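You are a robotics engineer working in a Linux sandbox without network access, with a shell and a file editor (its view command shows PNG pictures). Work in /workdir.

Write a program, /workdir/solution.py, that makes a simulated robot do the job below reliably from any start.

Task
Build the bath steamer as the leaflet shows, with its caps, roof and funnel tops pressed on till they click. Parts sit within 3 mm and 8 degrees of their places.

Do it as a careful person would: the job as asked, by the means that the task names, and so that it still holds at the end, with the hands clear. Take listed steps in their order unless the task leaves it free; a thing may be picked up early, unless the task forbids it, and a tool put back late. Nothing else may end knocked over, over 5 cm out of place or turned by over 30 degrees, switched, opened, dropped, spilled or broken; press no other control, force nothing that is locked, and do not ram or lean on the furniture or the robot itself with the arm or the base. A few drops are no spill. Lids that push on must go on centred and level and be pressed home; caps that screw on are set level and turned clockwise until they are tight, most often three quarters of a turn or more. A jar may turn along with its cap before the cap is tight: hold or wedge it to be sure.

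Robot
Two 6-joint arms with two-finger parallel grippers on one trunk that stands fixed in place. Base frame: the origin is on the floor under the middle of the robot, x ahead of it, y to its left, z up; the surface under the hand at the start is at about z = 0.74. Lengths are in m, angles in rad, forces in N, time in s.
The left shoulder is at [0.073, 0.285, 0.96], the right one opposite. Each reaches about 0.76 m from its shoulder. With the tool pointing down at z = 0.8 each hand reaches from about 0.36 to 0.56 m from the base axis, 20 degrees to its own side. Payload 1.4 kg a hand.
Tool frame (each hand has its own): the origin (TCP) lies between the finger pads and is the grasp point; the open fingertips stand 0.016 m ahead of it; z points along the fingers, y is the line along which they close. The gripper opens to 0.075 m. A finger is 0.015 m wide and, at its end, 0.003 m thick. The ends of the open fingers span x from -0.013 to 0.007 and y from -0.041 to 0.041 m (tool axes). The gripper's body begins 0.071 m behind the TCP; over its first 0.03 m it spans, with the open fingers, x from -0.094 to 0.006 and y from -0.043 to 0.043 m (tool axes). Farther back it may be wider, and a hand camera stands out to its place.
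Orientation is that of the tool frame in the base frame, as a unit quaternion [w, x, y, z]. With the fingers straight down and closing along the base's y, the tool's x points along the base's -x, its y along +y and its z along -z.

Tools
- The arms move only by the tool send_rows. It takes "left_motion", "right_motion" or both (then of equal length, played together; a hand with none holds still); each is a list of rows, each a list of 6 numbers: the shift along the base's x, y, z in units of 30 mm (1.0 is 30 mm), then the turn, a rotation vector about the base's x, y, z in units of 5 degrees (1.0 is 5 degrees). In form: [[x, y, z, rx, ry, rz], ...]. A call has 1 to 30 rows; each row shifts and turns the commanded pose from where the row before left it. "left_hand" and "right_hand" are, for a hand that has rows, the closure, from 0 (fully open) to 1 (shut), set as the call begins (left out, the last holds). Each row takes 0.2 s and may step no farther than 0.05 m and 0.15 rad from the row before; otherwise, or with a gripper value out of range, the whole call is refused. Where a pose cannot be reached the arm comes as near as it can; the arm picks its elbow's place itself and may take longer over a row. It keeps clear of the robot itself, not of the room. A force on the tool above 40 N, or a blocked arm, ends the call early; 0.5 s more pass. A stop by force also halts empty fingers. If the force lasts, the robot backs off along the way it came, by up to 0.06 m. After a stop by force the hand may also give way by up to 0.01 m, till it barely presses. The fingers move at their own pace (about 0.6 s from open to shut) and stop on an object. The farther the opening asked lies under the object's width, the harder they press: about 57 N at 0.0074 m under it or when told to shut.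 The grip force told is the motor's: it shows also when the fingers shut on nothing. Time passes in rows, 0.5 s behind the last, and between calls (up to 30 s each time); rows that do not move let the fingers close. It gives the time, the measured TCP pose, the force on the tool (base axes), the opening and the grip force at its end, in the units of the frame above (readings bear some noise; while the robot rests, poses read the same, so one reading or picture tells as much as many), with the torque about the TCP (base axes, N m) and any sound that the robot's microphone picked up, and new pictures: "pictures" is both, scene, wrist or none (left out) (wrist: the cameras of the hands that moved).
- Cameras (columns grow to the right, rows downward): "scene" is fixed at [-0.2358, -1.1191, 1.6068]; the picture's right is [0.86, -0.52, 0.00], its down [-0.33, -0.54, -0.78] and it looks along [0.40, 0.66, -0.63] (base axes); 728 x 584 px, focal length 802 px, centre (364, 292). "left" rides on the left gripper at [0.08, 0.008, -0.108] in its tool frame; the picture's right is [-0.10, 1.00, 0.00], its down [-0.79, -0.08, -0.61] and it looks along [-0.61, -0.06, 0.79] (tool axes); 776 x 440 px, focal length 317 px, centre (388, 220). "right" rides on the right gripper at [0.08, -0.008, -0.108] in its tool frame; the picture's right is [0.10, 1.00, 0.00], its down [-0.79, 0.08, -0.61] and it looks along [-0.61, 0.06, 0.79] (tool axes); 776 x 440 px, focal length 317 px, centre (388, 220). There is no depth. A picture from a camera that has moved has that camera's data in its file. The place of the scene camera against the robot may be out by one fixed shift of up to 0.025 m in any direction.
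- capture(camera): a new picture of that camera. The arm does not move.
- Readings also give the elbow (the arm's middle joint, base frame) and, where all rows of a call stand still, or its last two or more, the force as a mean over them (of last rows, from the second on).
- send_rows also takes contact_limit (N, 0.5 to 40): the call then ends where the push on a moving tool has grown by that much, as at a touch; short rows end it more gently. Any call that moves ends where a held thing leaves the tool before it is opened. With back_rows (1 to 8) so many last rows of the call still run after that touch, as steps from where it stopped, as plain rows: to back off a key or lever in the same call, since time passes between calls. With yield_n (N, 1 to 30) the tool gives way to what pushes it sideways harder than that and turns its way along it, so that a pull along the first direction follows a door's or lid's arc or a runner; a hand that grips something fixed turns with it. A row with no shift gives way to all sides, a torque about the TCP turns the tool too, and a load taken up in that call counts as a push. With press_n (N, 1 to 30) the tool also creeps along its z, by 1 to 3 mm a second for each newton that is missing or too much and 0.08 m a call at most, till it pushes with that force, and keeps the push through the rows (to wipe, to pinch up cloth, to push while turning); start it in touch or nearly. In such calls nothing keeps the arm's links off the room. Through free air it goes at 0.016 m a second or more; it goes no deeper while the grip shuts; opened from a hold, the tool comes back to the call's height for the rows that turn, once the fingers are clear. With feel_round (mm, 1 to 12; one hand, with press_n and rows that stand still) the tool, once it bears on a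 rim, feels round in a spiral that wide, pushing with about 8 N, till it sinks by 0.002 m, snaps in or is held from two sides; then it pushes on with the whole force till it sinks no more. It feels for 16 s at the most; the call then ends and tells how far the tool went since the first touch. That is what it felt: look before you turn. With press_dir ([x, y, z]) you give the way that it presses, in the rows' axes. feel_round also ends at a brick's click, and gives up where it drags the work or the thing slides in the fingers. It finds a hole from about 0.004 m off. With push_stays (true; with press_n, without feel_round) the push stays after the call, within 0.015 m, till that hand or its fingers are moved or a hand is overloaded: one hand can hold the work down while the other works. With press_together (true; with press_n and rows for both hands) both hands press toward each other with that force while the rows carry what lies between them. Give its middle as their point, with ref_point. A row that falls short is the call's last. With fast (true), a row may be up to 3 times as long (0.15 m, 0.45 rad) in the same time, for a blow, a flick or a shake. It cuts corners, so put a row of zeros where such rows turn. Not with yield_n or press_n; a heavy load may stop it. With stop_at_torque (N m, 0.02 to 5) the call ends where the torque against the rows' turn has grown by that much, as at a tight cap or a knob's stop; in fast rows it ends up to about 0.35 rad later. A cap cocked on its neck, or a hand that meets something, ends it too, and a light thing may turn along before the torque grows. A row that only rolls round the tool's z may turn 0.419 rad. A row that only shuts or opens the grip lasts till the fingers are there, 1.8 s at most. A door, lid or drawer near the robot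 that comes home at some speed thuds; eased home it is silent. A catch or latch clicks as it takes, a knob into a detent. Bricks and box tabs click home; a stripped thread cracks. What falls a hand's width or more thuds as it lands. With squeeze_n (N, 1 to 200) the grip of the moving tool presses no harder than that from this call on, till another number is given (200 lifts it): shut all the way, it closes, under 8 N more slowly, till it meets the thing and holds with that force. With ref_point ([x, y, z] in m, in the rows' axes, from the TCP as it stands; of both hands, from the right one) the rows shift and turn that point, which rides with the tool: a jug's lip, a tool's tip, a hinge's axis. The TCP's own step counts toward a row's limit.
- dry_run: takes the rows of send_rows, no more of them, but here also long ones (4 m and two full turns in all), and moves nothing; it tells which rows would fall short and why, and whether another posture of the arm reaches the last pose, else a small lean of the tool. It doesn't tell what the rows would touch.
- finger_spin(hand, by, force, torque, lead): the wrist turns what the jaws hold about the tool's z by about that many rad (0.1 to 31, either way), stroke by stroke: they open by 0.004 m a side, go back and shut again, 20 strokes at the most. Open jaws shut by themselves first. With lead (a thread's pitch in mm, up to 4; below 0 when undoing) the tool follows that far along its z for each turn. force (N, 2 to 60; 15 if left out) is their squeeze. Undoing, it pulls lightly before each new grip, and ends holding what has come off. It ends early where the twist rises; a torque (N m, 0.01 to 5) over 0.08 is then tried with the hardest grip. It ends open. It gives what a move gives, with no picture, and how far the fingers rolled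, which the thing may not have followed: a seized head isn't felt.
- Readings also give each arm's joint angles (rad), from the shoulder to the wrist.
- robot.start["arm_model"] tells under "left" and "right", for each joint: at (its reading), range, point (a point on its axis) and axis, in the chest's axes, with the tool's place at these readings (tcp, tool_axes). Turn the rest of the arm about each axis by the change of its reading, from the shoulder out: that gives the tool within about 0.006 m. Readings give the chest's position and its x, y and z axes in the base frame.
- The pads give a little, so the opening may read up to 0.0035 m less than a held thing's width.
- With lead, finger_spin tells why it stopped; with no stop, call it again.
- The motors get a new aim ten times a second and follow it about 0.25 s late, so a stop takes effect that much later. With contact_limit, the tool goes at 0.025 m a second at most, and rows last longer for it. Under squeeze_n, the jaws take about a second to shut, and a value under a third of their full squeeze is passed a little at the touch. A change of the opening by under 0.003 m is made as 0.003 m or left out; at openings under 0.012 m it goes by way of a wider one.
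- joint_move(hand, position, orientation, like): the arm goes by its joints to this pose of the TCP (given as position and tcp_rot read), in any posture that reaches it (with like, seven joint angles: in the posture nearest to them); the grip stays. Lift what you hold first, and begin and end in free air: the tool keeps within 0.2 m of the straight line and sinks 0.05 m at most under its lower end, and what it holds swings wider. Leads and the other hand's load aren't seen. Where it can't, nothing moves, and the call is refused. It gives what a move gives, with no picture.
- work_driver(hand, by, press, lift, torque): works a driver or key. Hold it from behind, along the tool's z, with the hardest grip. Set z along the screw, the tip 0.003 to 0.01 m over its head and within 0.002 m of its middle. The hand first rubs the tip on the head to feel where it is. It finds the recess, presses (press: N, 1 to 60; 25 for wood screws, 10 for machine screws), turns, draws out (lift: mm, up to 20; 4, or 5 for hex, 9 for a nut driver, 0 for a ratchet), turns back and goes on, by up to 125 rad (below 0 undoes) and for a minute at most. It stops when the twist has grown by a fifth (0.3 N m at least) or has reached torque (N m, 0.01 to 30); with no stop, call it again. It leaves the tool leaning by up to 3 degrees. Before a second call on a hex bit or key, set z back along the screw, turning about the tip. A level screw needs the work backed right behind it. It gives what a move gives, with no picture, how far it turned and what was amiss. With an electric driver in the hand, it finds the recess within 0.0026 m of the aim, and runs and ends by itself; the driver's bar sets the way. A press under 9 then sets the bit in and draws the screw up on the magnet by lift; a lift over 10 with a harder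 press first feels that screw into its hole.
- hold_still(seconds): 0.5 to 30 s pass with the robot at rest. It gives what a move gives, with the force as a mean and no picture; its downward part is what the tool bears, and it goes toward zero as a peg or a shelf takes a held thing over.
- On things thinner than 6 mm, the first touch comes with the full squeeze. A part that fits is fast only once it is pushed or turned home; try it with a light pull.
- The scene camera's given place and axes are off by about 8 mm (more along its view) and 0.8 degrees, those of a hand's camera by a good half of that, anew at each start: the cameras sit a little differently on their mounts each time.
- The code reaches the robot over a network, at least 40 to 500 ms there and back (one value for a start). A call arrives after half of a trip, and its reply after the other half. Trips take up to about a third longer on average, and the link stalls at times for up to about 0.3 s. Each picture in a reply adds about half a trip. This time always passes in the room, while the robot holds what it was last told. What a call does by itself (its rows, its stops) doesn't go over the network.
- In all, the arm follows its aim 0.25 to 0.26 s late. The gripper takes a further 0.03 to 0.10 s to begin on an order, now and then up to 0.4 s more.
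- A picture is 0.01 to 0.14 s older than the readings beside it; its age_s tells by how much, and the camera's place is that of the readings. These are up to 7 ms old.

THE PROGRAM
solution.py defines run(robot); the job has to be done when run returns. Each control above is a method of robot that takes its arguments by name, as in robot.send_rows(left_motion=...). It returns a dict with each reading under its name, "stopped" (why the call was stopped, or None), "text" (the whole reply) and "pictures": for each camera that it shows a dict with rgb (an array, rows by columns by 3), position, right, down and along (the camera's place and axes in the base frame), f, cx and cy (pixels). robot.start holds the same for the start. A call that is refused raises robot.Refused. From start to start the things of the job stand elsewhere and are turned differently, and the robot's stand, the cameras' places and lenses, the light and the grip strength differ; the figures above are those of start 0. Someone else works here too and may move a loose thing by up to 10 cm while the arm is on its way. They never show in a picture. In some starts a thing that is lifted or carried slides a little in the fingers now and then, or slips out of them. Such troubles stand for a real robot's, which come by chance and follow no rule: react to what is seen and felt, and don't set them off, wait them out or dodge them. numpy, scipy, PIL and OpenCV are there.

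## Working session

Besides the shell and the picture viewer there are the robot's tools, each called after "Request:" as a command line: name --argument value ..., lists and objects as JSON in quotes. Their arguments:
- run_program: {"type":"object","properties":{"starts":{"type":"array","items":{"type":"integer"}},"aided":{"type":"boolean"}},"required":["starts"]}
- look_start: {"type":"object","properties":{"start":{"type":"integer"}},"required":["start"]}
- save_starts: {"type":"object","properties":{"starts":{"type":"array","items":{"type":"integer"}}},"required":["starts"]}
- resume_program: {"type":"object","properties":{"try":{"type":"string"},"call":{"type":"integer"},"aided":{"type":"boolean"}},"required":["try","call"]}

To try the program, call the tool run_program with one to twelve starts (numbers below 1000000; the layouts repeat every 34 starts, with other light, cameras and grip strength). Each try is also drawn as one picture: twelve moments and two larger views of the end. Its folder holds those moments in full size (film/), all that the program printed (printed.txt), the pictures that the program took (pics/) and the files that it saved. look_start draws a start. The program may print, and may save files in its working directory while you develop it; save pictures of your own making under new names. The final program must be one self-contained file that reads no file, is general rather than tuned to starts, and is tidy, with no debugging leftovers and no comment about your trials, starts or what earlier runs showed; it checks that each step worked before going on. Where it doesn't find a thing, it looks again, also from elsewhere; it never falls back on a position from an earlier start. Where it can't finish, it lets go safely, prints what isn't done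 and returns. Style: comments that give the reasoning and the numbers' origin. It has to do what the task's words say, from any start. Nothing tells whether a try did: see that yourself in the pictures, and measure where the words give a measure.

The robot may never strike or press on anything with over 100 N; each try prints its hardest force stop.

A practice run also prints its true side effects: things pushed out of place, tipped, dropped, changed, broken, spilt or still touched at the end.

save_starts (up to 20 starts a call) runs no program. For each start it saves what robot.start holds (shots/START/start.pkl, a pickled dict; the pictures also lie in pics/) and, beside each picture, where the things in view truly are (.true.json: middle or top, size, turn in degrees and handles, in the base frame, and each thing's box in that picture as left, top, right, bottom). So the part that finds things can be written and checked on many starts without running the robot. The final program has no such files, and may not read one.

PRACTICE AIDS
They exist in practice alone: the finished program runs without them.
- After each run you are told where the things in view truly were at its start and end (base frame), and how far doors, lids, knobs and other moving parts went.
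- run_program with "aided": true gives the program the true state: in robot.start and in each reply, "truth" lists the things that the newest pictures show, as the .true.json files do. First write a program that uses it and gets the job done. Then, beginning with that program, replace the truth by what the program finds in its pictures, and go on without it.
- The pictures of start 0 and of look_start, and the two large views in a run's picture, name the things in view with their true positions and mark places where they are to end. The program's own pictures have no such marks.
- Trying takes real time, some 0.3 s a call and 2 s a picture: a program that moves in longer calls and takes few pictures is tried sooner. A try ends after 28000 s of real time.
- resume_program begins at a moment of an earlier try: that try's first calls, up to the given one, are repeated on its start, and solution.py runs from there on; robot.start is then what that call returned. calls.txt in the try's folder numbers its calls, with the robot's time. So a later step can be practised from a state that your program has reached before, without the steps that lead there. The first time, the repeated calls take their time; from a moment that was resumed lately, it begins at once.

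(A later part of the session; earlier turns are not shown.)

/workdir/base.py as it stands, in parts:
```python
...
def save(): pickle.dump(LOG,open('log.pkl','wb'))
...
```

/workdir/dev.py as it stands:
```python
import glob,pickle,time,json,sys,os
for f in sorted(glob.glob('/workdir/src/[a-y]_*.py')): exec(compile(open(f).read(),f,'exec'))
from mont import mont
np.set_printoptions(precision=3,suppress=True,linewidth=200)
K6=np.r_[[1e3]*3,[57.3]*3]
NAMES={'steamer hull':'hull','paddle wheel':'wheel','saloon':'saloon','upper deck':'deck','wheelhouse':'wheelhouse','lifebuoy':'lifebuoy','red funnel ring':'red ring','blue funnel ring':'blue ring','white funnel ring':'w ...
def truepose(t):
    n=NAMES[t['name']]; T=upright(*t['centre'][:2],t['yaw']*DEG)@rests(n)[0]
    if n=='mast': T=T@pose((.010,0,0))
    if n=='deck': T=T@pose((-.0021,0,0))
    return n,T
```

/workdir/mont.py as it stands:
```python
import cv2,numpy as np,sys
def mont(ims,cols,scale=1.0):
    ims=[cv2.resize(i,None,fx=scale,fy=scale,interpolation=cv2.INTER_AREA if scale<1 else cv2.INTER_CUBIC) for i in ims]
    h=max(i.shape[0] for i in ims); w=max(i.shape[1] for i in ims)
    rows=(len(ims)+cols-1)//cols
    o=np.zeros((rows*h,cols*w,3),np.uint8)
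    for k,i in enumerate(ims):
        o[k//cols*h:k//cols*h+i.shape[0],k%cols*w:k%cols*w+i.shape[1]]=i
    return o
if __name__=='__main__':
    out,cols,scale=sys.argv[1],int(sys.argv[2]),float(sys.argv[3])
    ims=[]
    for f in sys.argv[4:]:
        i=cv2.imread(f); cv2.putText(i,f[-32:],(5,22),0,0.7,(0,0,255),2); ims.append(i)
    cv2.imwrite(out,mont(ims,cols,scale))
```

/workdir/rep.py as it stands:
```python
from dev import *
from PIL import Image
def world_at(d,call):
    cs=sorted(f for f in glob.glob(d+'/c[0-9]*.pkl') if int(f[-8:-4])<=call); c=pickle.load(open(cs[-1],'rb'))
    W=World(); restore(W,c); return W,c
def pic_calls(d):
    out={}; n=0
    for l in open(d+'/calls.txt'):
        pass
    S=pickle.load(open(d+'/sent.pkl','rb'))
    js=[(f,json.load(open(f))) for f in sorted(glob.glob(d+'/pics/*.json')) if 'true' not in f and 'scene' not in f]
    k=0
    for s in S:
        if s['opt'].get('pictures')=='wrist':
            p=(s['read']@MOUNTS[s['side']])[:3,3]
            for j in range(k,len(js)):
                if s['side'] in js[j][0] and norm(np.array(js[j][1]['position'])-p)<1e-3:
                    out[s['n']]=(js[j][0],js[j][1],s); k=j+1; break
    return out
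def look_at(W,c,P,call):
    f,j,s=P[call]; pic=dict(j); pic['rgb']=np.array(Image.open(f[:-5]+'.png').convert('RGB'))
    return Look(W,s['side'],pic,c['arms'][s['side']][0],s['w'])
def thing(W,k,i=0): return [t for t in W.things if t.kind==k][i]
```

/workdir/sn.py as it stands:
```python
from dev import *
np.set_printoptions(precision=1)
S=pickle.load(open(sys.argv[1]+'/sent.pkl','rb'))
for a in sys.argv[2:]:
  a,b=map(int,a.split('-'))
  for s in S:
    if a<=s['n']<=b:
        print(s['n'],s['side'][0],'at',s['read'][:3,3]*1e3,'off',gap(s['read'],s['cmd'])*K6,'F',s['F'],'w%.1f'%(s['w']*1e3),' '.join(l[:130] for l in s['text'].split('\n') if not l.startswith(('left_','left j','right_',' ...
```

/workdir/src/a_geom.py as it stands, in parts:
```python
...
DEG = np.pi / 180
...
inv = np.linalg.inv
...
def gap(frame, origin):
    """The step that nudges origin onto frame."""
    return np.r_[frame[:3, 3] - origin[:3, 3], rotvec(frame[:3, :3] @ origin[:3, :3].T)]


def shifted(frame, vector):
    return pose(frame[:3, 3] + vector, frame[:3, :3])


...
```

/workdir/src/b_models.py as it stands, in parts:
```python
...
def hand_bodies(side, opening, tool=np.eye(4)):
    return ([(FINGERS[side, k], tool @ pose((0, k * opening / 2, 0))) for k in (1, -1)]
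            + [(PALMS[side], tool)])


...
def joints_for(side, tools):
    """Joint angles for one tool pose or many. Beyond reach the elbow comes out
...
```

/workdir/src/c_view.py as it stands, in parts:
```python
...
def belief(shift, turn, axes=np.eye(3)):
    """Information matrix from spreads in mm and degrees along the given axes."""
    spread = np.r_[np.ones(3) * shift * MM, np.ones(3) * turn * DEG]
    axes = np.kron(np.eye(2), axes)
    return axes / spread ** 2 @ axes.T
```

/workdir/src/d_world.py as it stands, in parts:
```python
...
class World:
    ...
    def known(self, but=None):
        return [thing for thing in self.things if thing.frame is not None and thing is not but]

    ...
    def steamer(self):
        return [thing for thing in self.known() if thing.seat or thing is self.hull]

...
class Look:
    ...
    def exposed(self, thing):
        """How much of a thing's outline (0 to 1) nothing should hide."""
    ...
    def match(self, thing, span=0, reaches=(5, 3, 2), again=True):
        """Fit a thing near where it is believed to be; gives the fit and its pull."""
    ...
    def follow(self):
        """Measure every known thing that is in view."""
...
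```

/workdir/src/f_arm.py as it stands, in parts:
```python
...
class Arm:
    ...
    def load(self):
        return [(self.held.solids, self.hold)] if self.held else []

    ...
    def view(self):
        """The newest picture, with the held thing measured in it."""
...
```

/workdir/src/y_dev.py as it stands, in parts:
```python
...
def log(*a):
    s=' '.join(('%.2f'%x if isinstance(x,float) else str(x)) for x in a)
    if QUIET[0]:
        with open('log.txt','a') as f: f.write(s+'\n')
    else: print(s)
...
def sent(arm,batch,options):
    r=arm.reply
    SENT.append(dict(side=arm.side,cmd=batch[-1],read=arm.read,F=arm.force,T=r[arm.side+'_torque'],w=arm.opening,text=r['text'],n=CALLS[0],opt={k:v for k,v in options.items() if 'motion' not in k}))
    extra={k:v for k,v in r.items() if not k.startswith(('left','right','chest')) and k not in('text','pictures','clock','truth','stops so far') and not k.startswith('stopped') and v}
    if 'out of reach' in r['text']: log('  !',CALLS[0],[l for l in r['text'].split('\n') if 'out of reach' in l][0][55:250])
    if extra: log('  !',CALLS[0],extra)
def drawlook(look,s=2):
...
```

View /tmp/m.jpg

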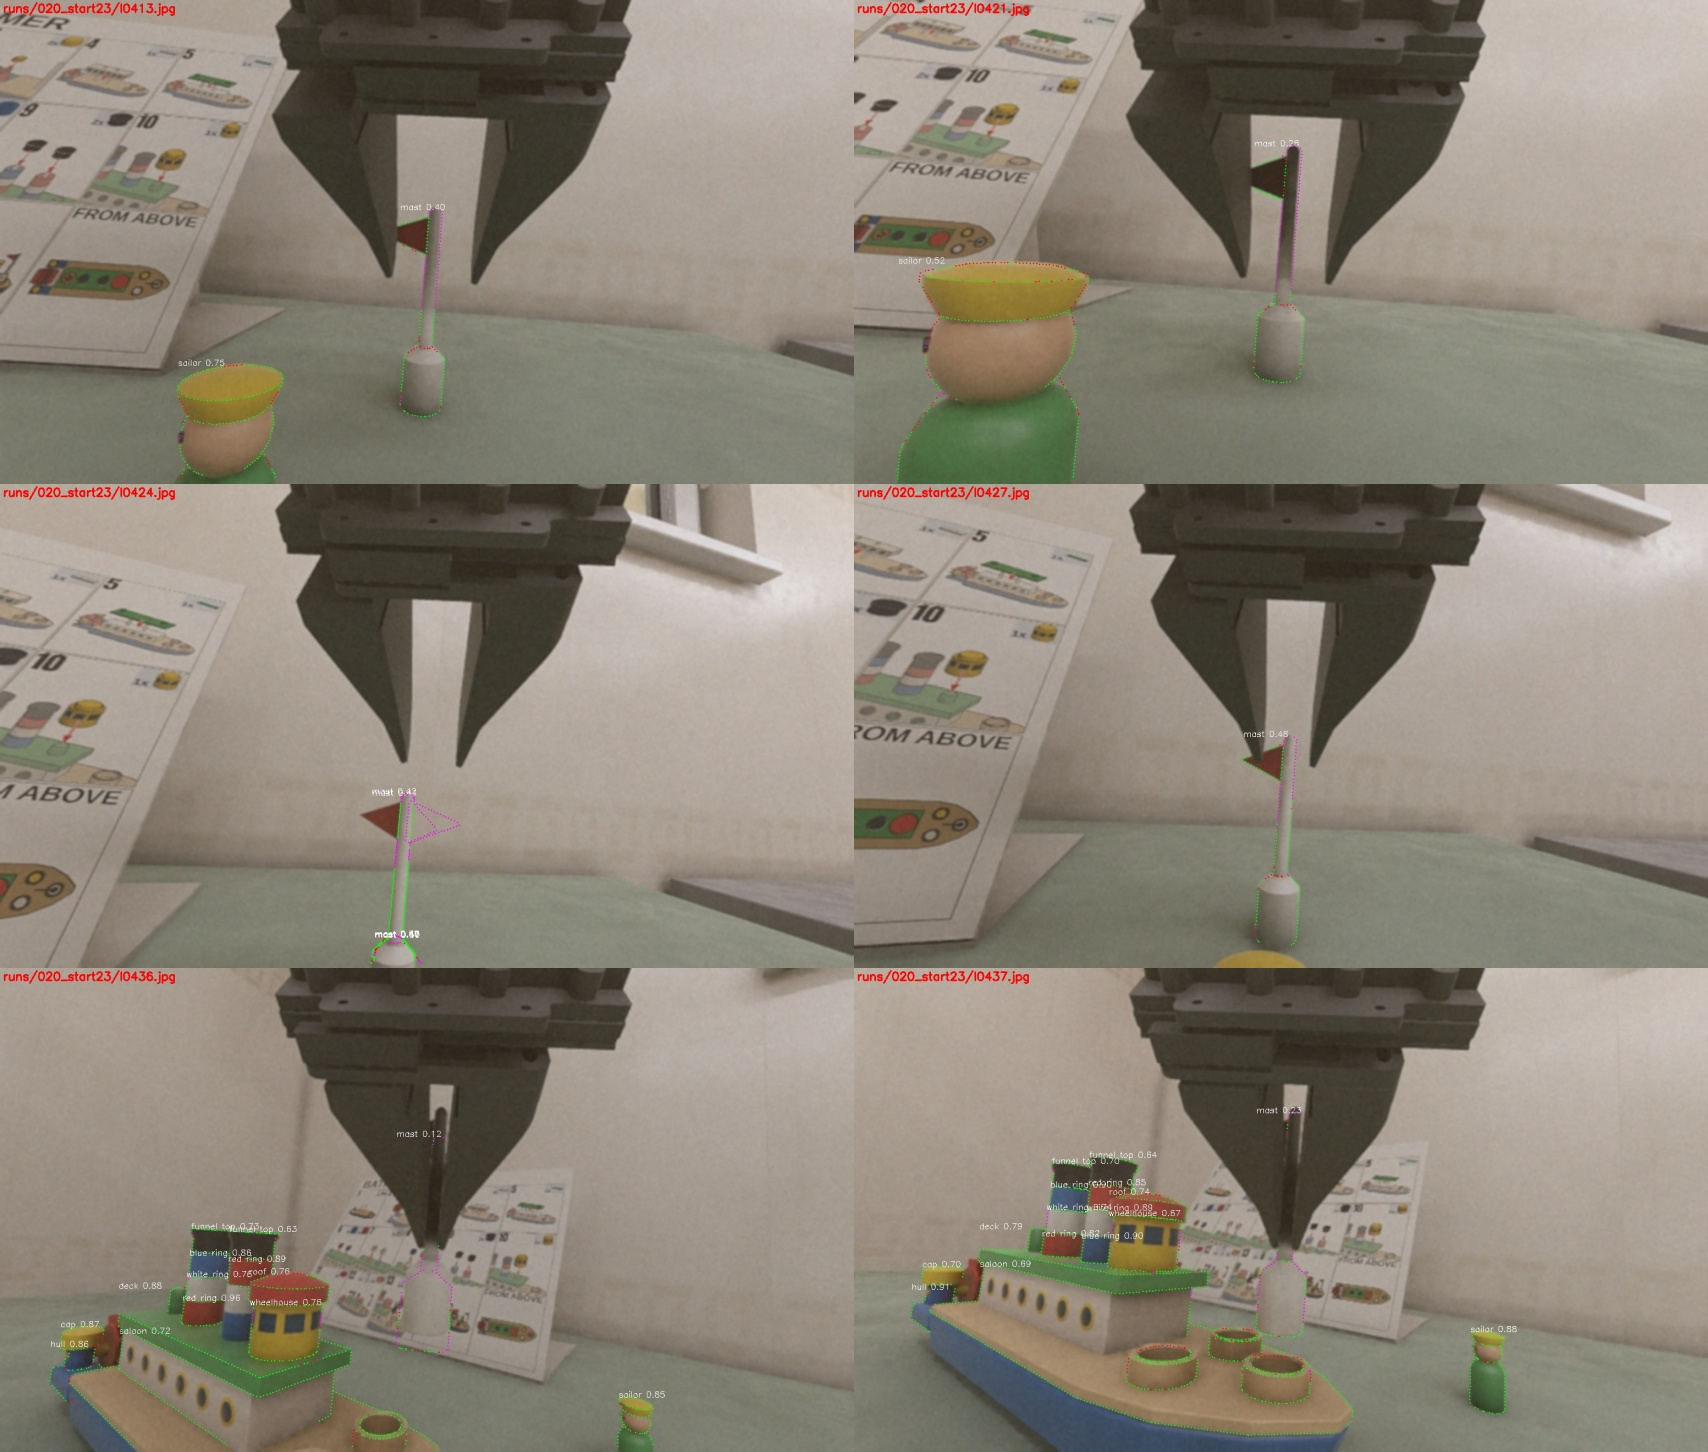

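```bash
cd /workdir && grep -E "look .*(hull|ring)" runs/020_start{33,26,23,29}/log.txt | cut -c1-110 | head -30; python3 mont.py /tmp/m.jpg 2 0.55 runs/020_start33/l0197.jpg runs/020_start26/l0274.jpg runs/020_start23/l0250.jpg runs/020_start29/l0117.jpg
```

```text
runs/020_start33/log.txt:  look 28 white ring:0.46
runs/020_start33/log.txt:  look 39 mast:0.36 white ring:0.55
runs/020_start33/log.txt:  look 46 hull:0.46 wheel:0.41
runs/020_start33/log.txt:  look 54 hull:0.45 wheel:0.46
runs/020_start33/log.txt:  look 117 hull:0.52 saloon:0.51
runs/020_start33/log.txt:  look 126 hull:0.51
runs/020_start33/log.txt:  look 134 hull:0.51
runs/020_start33/log.txt:  look 197 hull:0.22 deck:0.28 saloon:0.03 wheel:0.25 roof:0.53
runs/020_start33/log.txt:  look 198 hull:0.48
runs/020_start33/log.txt:  look 205 hull:0.47
runs/020_start33/log.txt:  look 258 white ring:0.50
runs/020_start33/log.txt:  look 288 white ring:0.16
runs/020_start33/log.txt:  look 289 white ring:0.16
runs/020_start33/log.txt:  look 300 hull:0.52
runs/020_start33/log.txt:  look 321 white ring:0.50
runs/020_start33/log.txt:  look 503 hull:0.54
runs/020_start33/log.txt:  look 524 white ring:0.36 white ring:0.39
runs/020_start33/log.txt:  look 525 white ring:0.38
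runs/020_start33/log.txt:  look 532 captain:0.47 saloon:0.47 funnel top:0.49 white ring:0.45
runs/020_start26/log.txt:  look 57 hull:0.41
runs/020_start26/log.txt:  look 58 hull:0.43
runs/020_start26/log.txt:  look 64 hull:0.52
runs/020_start26/log.txt:  look 83 hull:0.52
runs/020_start26/log.txt:  look 222 hull:0.51 white ring:0.00
runs/020_start26/log.txt:  look 228 blue ring:0.55
runs/020_start26/log.txt:  look 242 hull:0.44 saloon:0.53
runs/020_start26/log.txt:  look 248 white ring:0.32
runs/020_start26/log.txt:  look 249 white ring:0.48 saloon:0.54
runs/020_start26/log.txt:  look 273 white ring:0.13
runs/020_start26/log.txt:  look 274 white ring:0.10 hull:0.39 white ring:0.50
```

View /tmp/m.jpg

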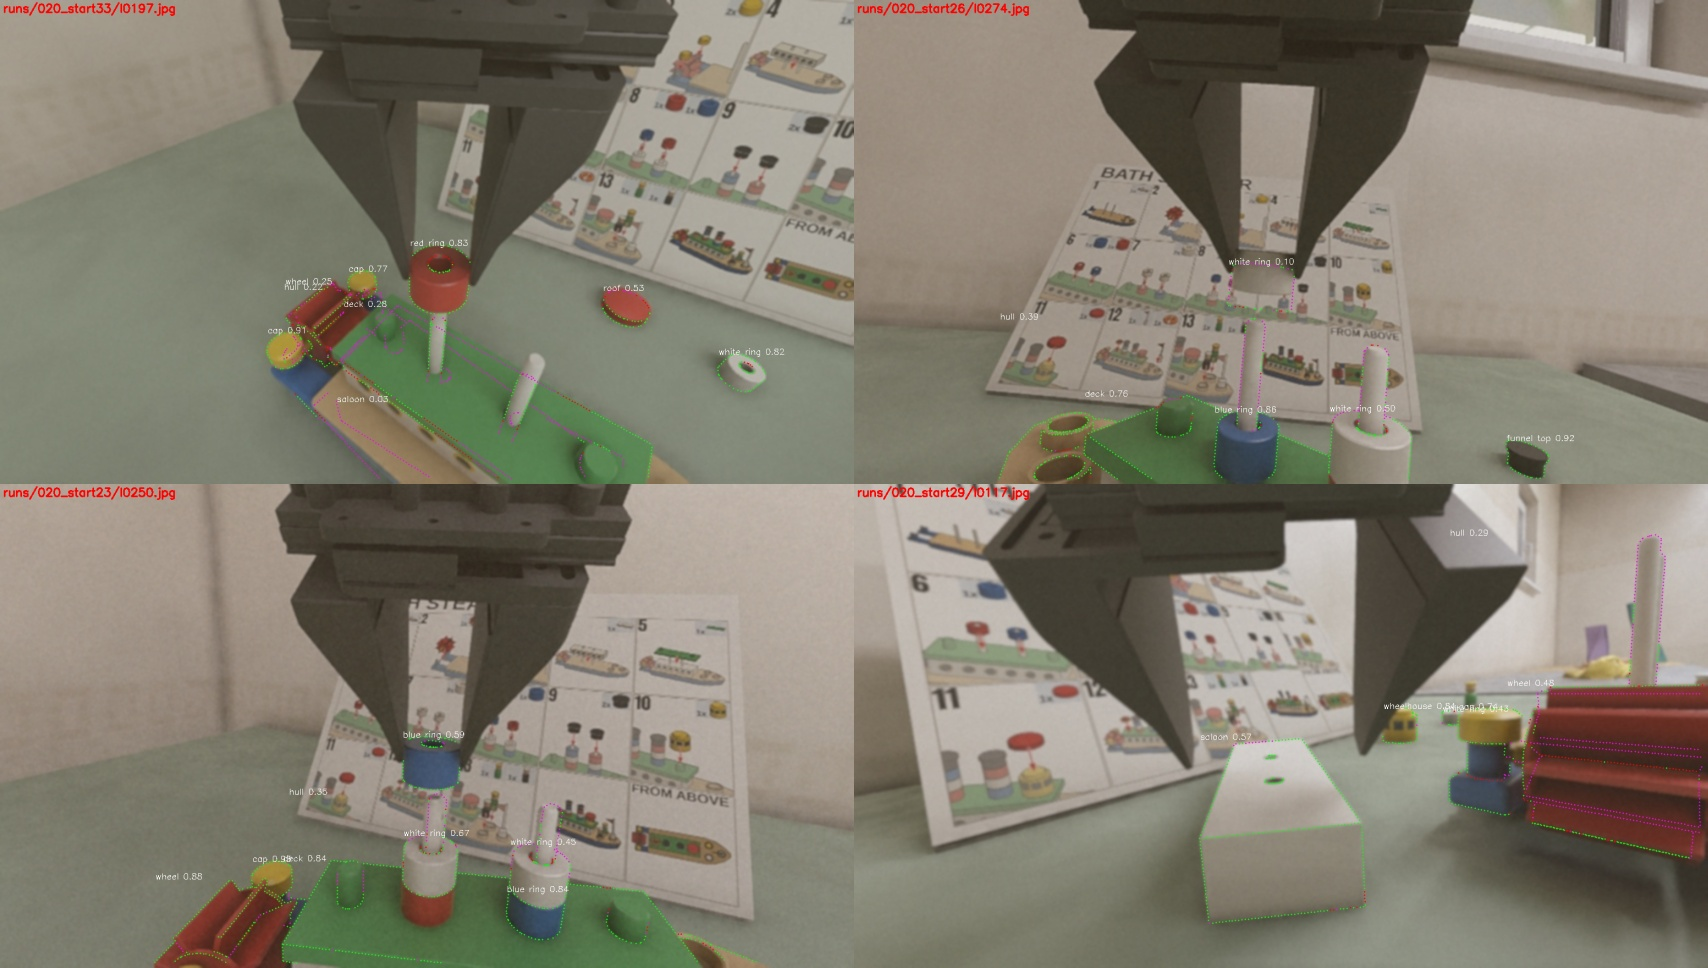

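```bash
cd /workdir && grep -n -B22 -A22 "look 197" runs/020_start33/log.txt | cut -c1-130
```

```text
143-deck votes 375.02
144-  at [-0.  -0.2  0.1  0.5  0.  -0.1] [-2.9 -1.8  0.1]
145-  width 57.00 57.80 [0.5 0.1 1.2]
146-  hold 0.81 [-0.8 -0.  -0.2  0.1  0.6  0. ]
147-  hold 0.79 [-0.2 -0.  -0.   0.1  0.1 -0.1]
148-  look 169 funnel top:0.46
149-  h 67.80 [ 0.2 -0.3  0.4] [ 2.5 -0.4  0.4]
150-  h 65.30 [-0.2 -0.2 -1.6] [ 5.4  0.8 -0.1]
151-  h 62.80 [-0.1 -0.3 -1.3] [ 4.7  1.  -0.3]
152-  h 59.80 [ 0.2 -0.2  0.6] [ 1.4 -0.3 -0.1]
153-  h 5.00 [0.9 0.9 1. ] [ 0.8 -0.5  0.3]
154-  h -3.00 [0.8 0.8 2.8] [ 1.9 -0.6  3.1]
155-  look 181 lifebuoy:0.53
156-  sits [ 0.7  0.9  0.1 -0.1  0.  -0. ] 0
157-red ring right 1.51 True call 181 [15, 15]
158-  at [-0.2  0.4  0.7 -0.2  0.1 -0. ] [-0.2 -0.4  0.8]
159-  width 23.80 24.60 [ 0.  -0.1  2.4]
160-  hold 0.80 [ 0.7 -0.  -0.3  0.  -0.5  0. ]
161-  hold 0.89 [ 0.2 -0.  -0.3  0.  -0.5  0. ]
162-TROUBLE 196 the right hand doesn't get to its aim
163-  hold 0.83 [ 0.2  0.  -0.2  0.  -0.4  0. ]
164-shifted roof [33.   2.2  2.3 -0.1 -0.2 -0.1]
165:  look 197 hull:0.22 deck:0.28 saloon:0.03 wheel:0.25 roof:0.53
166-  hold 0.91 [-0.  -0.1  0.   0.  -0.3  0. ]
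167-shifted deck [-3.3  2.6 -2.2  0.1  0.1  0.8]
168-  look 198 hull:0.48
169-  look 205 hull:0.47
170-  sits [ 1.3  0.6  0.1  0.  -0.1 -5.4] 0
171-red ring right 1.54 True call 205 [15, 15]
172-  at [ 0.8 -0.3 -0.1  0.2  0.2  0. ] [-0.2  0.1  1. ]
173-  width 23.10 24.60 [-1.7 -1.9  0.2]
174-  hold 0.77 [-0.5 -0.   0.6  0.  -0.1 -0. ]
175-  hold 0.90 [-0.2  0.   0.4  0.1 -0.1 -0. ]
176-  h 58.80 [-1.7 -0.7 -1.9] [3.7 2.1 1. ]
177-  h 56.30 [-1.2 -0.1  0.2] [1.6 1.2 0.7]
178-  h 53.80 [-1.1  0.2 -0.3] [2.  0.4 0.8]
179-  h 50.80 [-1.4  0.1 -0.9] [2.  0.7 1. ]
180-  h 5.00 [ 0.2 -0.9  3.2] [-0.8  0.1  0.3]
181-  h -3.00 [-0.2 -1.1  2.4] [2.5 0.6 6.2]
182-  sits [ 0.4  0.1  0.5  0.   0.  -0.8] 0
183-blue ring right 1.27 True call 229 [15, 15]
184-  at [-0.   0.4 -0.5 -0.1  0.2 -0.1] [-0.2  0.2 -0.2]
185-  width 23.10 24.60 [ 0.2 -0.3  0.2]
186-  hold 0.76 [-0.3 -0.1  0.4  0.1 -0.2 -0. ]
187-  hold 0.84 [-0.1  0.   0.2  0.1 -0.3 -0. ]
```

```bash
cd /workdir && python3 sn.py runs/020_start33 189-198 | cut -c1-200; cat > t_h.py <<'EOF'
from rep import *
d=sys.argv[1]; calls=list(map(int,sys.argv[2:]))
P=pic_calls(d); W,c=world_at(d,calls[0])
for call in calls:
    L=look_at(W,c,P,call); print(call,'tint',L.view.table)
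    for t in W.steamer():
        x=L.exposed(t)
        if x>.08:
            for a in ((),(24,(8,5,3,2))):
                fit,_=L.match(t,*a); print('  ',t,'%.2f'%x,'%.2f'%fit.share,gap(fit.frame,t.frame)*K6)
    L.follow(); cv2.imwrite('/tmp/r%d.jpg'%call,drawlook(L))
EOF
python3 t_h.py runs/020_start33 190 197 198 | grep -v cap
```

```text
189 r at [ 551.1 -144.1  965.5] off [ 1.6  0.5  2.7  0.1 -0.7 -0.3] F [-4.5 -1.1 -1.5] w23.8 
190 r at [ 551.9 -144.5  911. ] off [ 1.1  0.3 -0.9 -0.1  0.2 -0.2] F [3.7 1.8 0.3] w23.8 
191 r at [ 557.  -143.4  909.3] off [ 4.5  1.   2.7  0.1 -0.5 -0.2] F [-4.4 -1.2 -1.4] w23.8 
192 r at [ 551.  -144.6  905.3] off [ 1.3  0.4  0.2 -0.1  0.4 -0.2] F [5.5 1.3 0.1] w23.8 
193 r at [ 553.7 -144.5  909.3] off [ 3.   0.4  3.5  0.1 -0.4 -0.2] F [-4.8 -0.7 -0.8] w23.8 
194 r at [ 551.1 -144.9  904.3] off [ 1.3  0.   0.  -0.1  0.4 -0.2] F [4.7 1.4 0. ] w23.8 
195 r at [ 553.7 -144.6  907.7] off [ 2.9  0.   2.1  0.2 -0.2 -0.2] F [-4.  -1.3 -0.7] w23.8 
196 r at [ 550.4 -144.9  904.8] off [ 0.4 -0.3 -0.2 -0.1  0.4 -0.1] F [4.7 1.3 0.8] w23.8 
197 r at [ 553.  -143.2  937. ] off [ 1.5  1.1  2.6  0.2 -0.5  0. ] F [-3.3 -1.7 -0.5] w23.8 
198 r at [426.1  22.  806.2] off [ 2.3  2.5  2.8  0.  -0.1  0.3] F [-0.3  0.   0.1] w23.8 
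190 tint [-0.035 -0.127  4.859]
   hull 0.23 0.75 [ 2.222 -0.991  0.881  0.118 -0.158 -0.198]
   hull 0.23 0.75 [ 2.154 -1.038  0.999  0.088 -0.102 -0.204]
   deck 0.68 0.84 [ 2.284 -0.935  0.985  0.037 -0.25  -0.241]
   deck 0.68 0.84 [ 2.282 -0.929  0.979  0.038 -0.237 -0.244]
   saloon 0.17 0.65 [ 2.753 -1.202  0.037 -0.018 -0.024 -0.194]
   saloon 0.17 0.65 [ 2.744 -1.205  0.036 -0.018 -0.024 -0.205]
   wheel 0.66 0.65 [ 2.806 -0.644  0.453  0.227 -0.048 -0.262]
   wheel 0.66 0.64 [ 2.811 -0.693  0.418  0.189 -0.034 -0.321]
197 tint [-0.035 -0.127  4.908]
   hull 0.23 0.10 [ 2.7    1.951 -0.023 -0.052  0.052 -1.959]
   hull 0.23 0.22 [ 7.989  5.482  0.227  0.016 -0.039 -4.369]
   deck 0.60 0.02 [ 1.816  1.979  0.061  0.029  0.006 -2.089]
   deck 0.60 0.29 [18.773  1.136  0.626 -0.159 -0.238  1.818]
   saloon 0.13 0.00 [0. 0. 0. 0. 0. 0.]
   saloon 0.13 0.03 [ 5.632 -0.097  0.116 -0.057 -0.006  6.645]
   wheel 0.66 0.02 [ 2.495 -1.284  0.006 -0.004 -0.014  0.344]
   wheel 0.66 0.26 [19.961 14.493  0.905  0.186 -0.147  1.736]
shifted roof [32.99   2.197  2.317 -0.104 -0.216 -0.061]
198 tint [-0.032 -0.128  4.859]
   hull 0.21 0.48 [-3.193  1.744 -2.244 -0.091  0.137  0.086]
   hull 0.21 0.48 [-3.205  1.761 -2.223 -0.1    0.118  0.051]
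   deck 0.60 0.78 [-3.384  2.49  -2.292  0.058  0.018  0.876]
   deck 0.60 0.78 [-3.349  2.459 -2.303  0.051  0.019  0.863]
   saloon 0.33 0.08 [-0.456  0.053 -0.102  0.012  0.009  1.069]
   saloon 0.33 0.07 [-0.917  0.263 -0.254  0.023  0.012  0.658]
   wheel 0.09 0.60 [-5.271  2.144 -1.323  0.137  0.091 -0.536]
   wheel 0.09 0.62 [-5.255  2.079 -1.316  0.136  0.089 -0.668]
shifted deck [-3.384  2.49  -2.292  0.058  0.018  0.876]
```

```bash
cd /workdir && python3 - <<'EOF'
from rep import *
P=pic_calls('runs/020_start33')
for c in (189,190,197,198):
    f,j,s=P[c]; print(c,f,{k:v for k,v in j.items() if k not in('right','down','along','f','cx','cy')})
print(P[197][2]['text'][:900])
a,b=[np.array(Image.open(P[c][0][:-5]+'.png').convert('RGB')).astype(float) for c in (190,197)]
print(abs(a-b).mean())
Image.fromarray(np.r_[a,b].astype('u1')[::-1,::-1]).save('/tmp/m.png')
import collections
for d in glob.glob('runs/020_start*'):
    ages=[json.load(open(f)).get('age_s') for f in glob.glob(d+'/pics/*.json') if 'true' not in f]
    ages=np.array([a for a in ages if a is not None]); print(d,len(ages),ages.min(),np.sort(ages)[-5:])
EOF
```

```text
189 runs/020_start33/pics/221_right.json {'position': [0.4444, -0.1912, 1.0318], 'age_s': 0.107}
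190 runs/020_start33/pics/222_right.json {'position': [0.4524, -0.1902, 0.9884], 'age_s': 0.105}
197 runs/020_start33/pics/230_right.json {'position': [0.4528, -0.1889, 1.014], 'age_s': 0.13}
198 runs/020_start33/pics/231_right.json {'position': [0.3139, 0.0128, 0.8792], 'age_s': 0.118}
clock: 399.0
left_position: [0.2114, 0.3067, 0.9698]
left_tcp_rot: [0.021, -0.007, 1.0, 0.012]
left_force: [0.2, -0.2, -0.2]
left_mean force: [-0.02, 0.24, -0.16]
left_torque: [-0.01, -0.03, 0.01]
left_grip_width: 0.0574
left_gripper_force: 0.0
left_joint angles: [-0.017, -0.337, 0.0, 2.138, 1.297, 1.593, -0.003]
left_elbow: [-0.0068, 0.299, 1.2091]
right_position: [0.553, -0.1432, 0.937]
right_tcp_rot: [0.16, -0.186, 0.969, 0.019]
right_force: [-3.3, -1.7, -0.5]
right_mean force: [-3.75, -1.15, -0.78]
right_torque: [0.01, -0.08, 0.01]
right_grip_width: 0.0238
right_gripper_force: 54.2
right_joint angles: [0.314, 1.002, 0.0, 0.501, 1.316, 1.573, -0.065]
right_elbow: [0.2909, -0.2249, 1.1021]
right joints allow a turn about the tool's z of: [2.094, -1.92]
chest position: [-0.0001, 0.0002, 0.9598]
chest axes: [[1.0, 0.0, 0.0], [0.0, 1.0, 0.0], [0.0, 0.0, 1.0]]
10.140657216494846
runs/020_start23 138 0.014 [0.047 0.047 0.047 0.047 0.067]
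runs/020_start5 138 0.099 [0.13  0.131 0.131 0.131 0.131]
runs/020_start10 47 0.08 [0.108 0.109 0.109 0.109 0.11 ]
runs/020_start33 138 0.103 [0.135 0.135 0.135 0.135 0.138]
runs/020_start8 120 0.107 [0.139 0.14  0.141 0.142 0.142]
runs/020_start21 45 0.02 [0.051 0.052 0.052 0.053 0.054]
runs/020_start26 146 0.02 [0.051 0.051 0.052 0.053 0.054]
runs/020_start29 140 0.022 [0.056 0.056 0.056 0.056 0.099]
```

View /tmp/m.png

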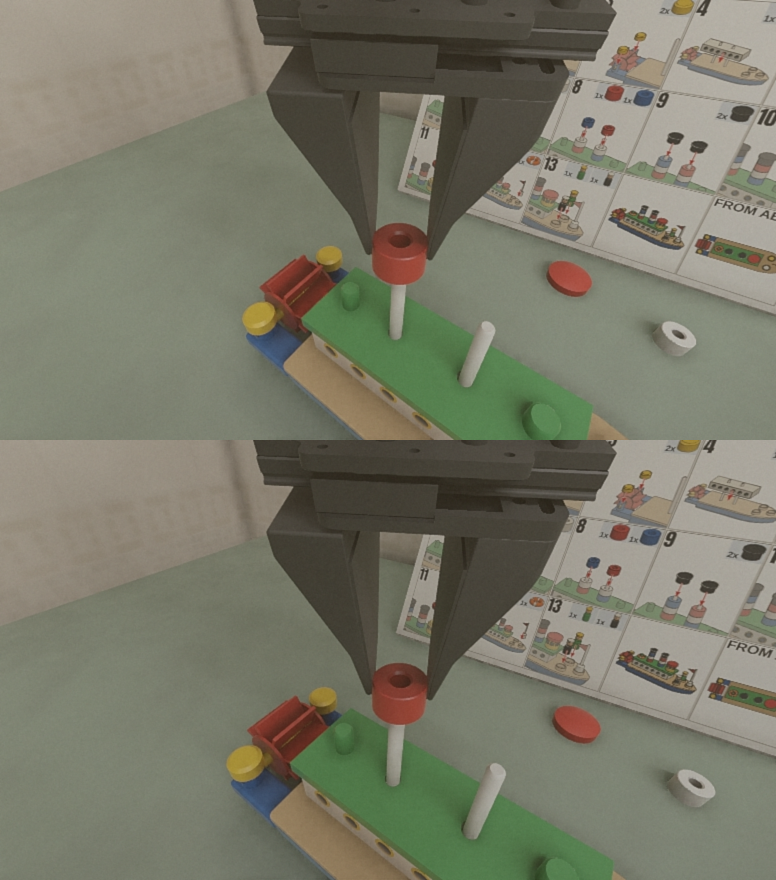

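```bash
cd /workdir && python3 - <<'EOF'
from rep import *
d='runs/020_start33'
P=pic_calls(d); W,c=world_at(d,190)
for call in (189,190): L=look_at(W,c,P,call); L.follow()
L0=L
L=look_at(W,c,P,197)
H=W.hull.frame
bodies=[(t.solids,inv(H)@t.frame) for t in W.known() if L.exposed(t)>.1]
print(len(bodies))
best=[]
for dx in (0,.01,.02,.03):
    f=L.view.fit(bodies,shifted(H,(dx,dx*.35,0)),hand_bodies('right',.0238,L.tool),belief(20,4),30,(14,10,8,6,4,3,2,2))
    tool=H@inv(f.frame)@L.tool
    print('%.2f'%f.share,gap(tool,L.tool)*K6,(joints_for('right',tool)-joints_for('right',L.tool))/DEG)
print(joints_for('right',L0.read),joints_for('right',L.read),W.errors['right'][:6]/DEG)
print(joints_for('right',L0.tool),joints_for('right',L.tool),gap(L.tool,L0.tool)*K6)
for n in (190,196,197):
    print([l for l in [s for s in pickle.load(open(d+'/sent.pkl','rb')) if s['n']==n][0]['text'].split('\n') if 'right_joint' in l or 'clock' in l])
EOF
```

```text
8
0.79 [ -9.608  -4.277 -12.039  -0.678   2.297  -0.154] [-0.16  -2.343  7.197 -2.459  0.006 -0.008]
0.79 [ -9.617  -4.282 -12.048  -0.676   2.291  -0.157] [-0.161 -2.365  7.242 -2.488  0.006 -0.005]
0.79 [ -9.606  -4.275 -12.042  -0.68    2.296  -0.155] [-0.16  -2.341  7.194 -2.458  0.008 -0.007]
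0.79 [ -9.604  -4.267 -12.036  -0.684   2.299  -0.155] [-0.158 -2.328  7.168 -2.441  0.011 -0.005]
[ 0.312  0.942  0.721  1.163  1.573 -0.065] [ 0.315  1.001  0.503  1.316  1.573 -0.064] [-0.996  0.416 -0.229  4.28  -1.765 -2.12 ]
[ 0.283  0.958  0.706  1.233  1.544 -0.111] [ 0.285  1.02   0.483  1.389  1.544 -0.111] [ 0.87   1.431 26.223  0.086 -0.345  0.11 ]
['clock: 391.6', 'right_joint angles: [0.312, 0.941, 0.0, 0.723, 1.161, 1.573, -0.065]']
['clock: 397.4', 'right_joint angles: [0.312, 0.937, 0.0, 0.75, 1.145, 1.573, -0.065]']
['clock: 399.0', 'right_joint angles: [0.314, 1.002, 0.0, 0.501, 1.316, 1.573, -0.065]']
```

```bash
cd /workdir && python3 - <<'EOF'
import glob,re
n=0
for d in sorted(glob.glob('runs/0[12][0-9]_start*')):
    try: L=open(d+'/log.txt').read().split('\n')
    except: continue
    if d<'runs/017': continue
    n+=len(glob.glob(d+'/l0*.jpg'))
    for i,l in enumerate(L):
        if l.startswith('  look'):
            v=[(k.strip(),float(x)) for k,x in re.findall(r'([a-z ]+):([0-9.]+)',l)]
            if sum(x<.35 and k not in('white ring','mast') for k,x in v)>=2: print(d,l[:140])
print(n)
EOF
for s in 5 8 23 26 29 33; do sed -n '/^missing/,$p' runs/020_start$s/log.txt | grep -E "^shifted" | awk -v s=$s '{printf "%s ", $0} END{print " <-",s}' | sed 's/shifted//g; s/  */ /g' | cut -c1-900; done
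```

```text
runs/020_start33   look 197 hull:0.22 deck:0.28 saloon:0.03 wheel:0.25 roof:0.53
1512
 cap [-1.8 1.9 -0.3 -0. -0. -0.1] <- 5
 hull [-0.4 -3.5 1.2 0.1 0.1 -0. ] <- 8
 wheel [ 0.3 -0.2 -0.1 2.5 0.9 -0.4] deck [-2.1 -2.8 -0.7 -0.5 1.4 -1.1] white ring [ 4.3 -1.7 -2.9 0.4 -0.6 1.3] lifebuoy [ 2.6 1.6 1. -0.1 0.5 1.2] saloon [-3.5 0.3 0.2 0.1 0.1 1.9] mast [ 4. -1.3 -0.8 -0.3 0. -2.8] sailor [ 2. -1.2 2.1 0.1 -0.6 -2.3] wheelhouse [-1.4 -3.2 -0. 0.1 -0. -3. ] <- 23
 lifebuoy [ 0.8 2.1 -0.1 -0. 0. -0.1] blue ring [-1.2 2.2 -0.7 0. 0. -0.2] saloon [-0.8 -1.8 0. -0.1 0. -0.1] <- 26
 wheel [ 0.2 0.1 -0.1 2.4 -0.7 1.2] wheelhouse [ 0.9 -3. 0.2 -0. -0. 0.2] hull [ 0.8 -4.6 0.9 -0.2 -0.3 -1.8] wheel [-2. 2.3 -0. 0. -0. -1.1] deck [ 4.2 2.3 0.5 -0.1 -0.2 -0.2] <- 29
 roof [-0.7 -3.1 0.3 -0.1 -0. 0.2] hull [-5.9 2.4 -0.2 -0.5 -0.4 -4.2] wheel [-1.6 0.5 2.2 2.5 0.7 -1.1] saloon [ 1.4 2.7 0.4 0. -0. -0. ] roof [33. 2.2 2.3 -0.1 -0.2 -0.1] deck [-3.3 2.6 -2.2 0.1 0.1 0.8] roof [ 2.7 2.1 1. 0.2 -0.2 0.9] roof [-2.7 -1.9 -0.9 0.2 -0.1 0.3] red ring [-1. -2.1 -0.2 0. -0. -0.2] funnel top [-1.3 -1.3 0.5 0.3 -0.5 -3. ] lifebuoy [-2.1 -0.2 -0.1 0.1 -0.1 0.2] <- 33
```

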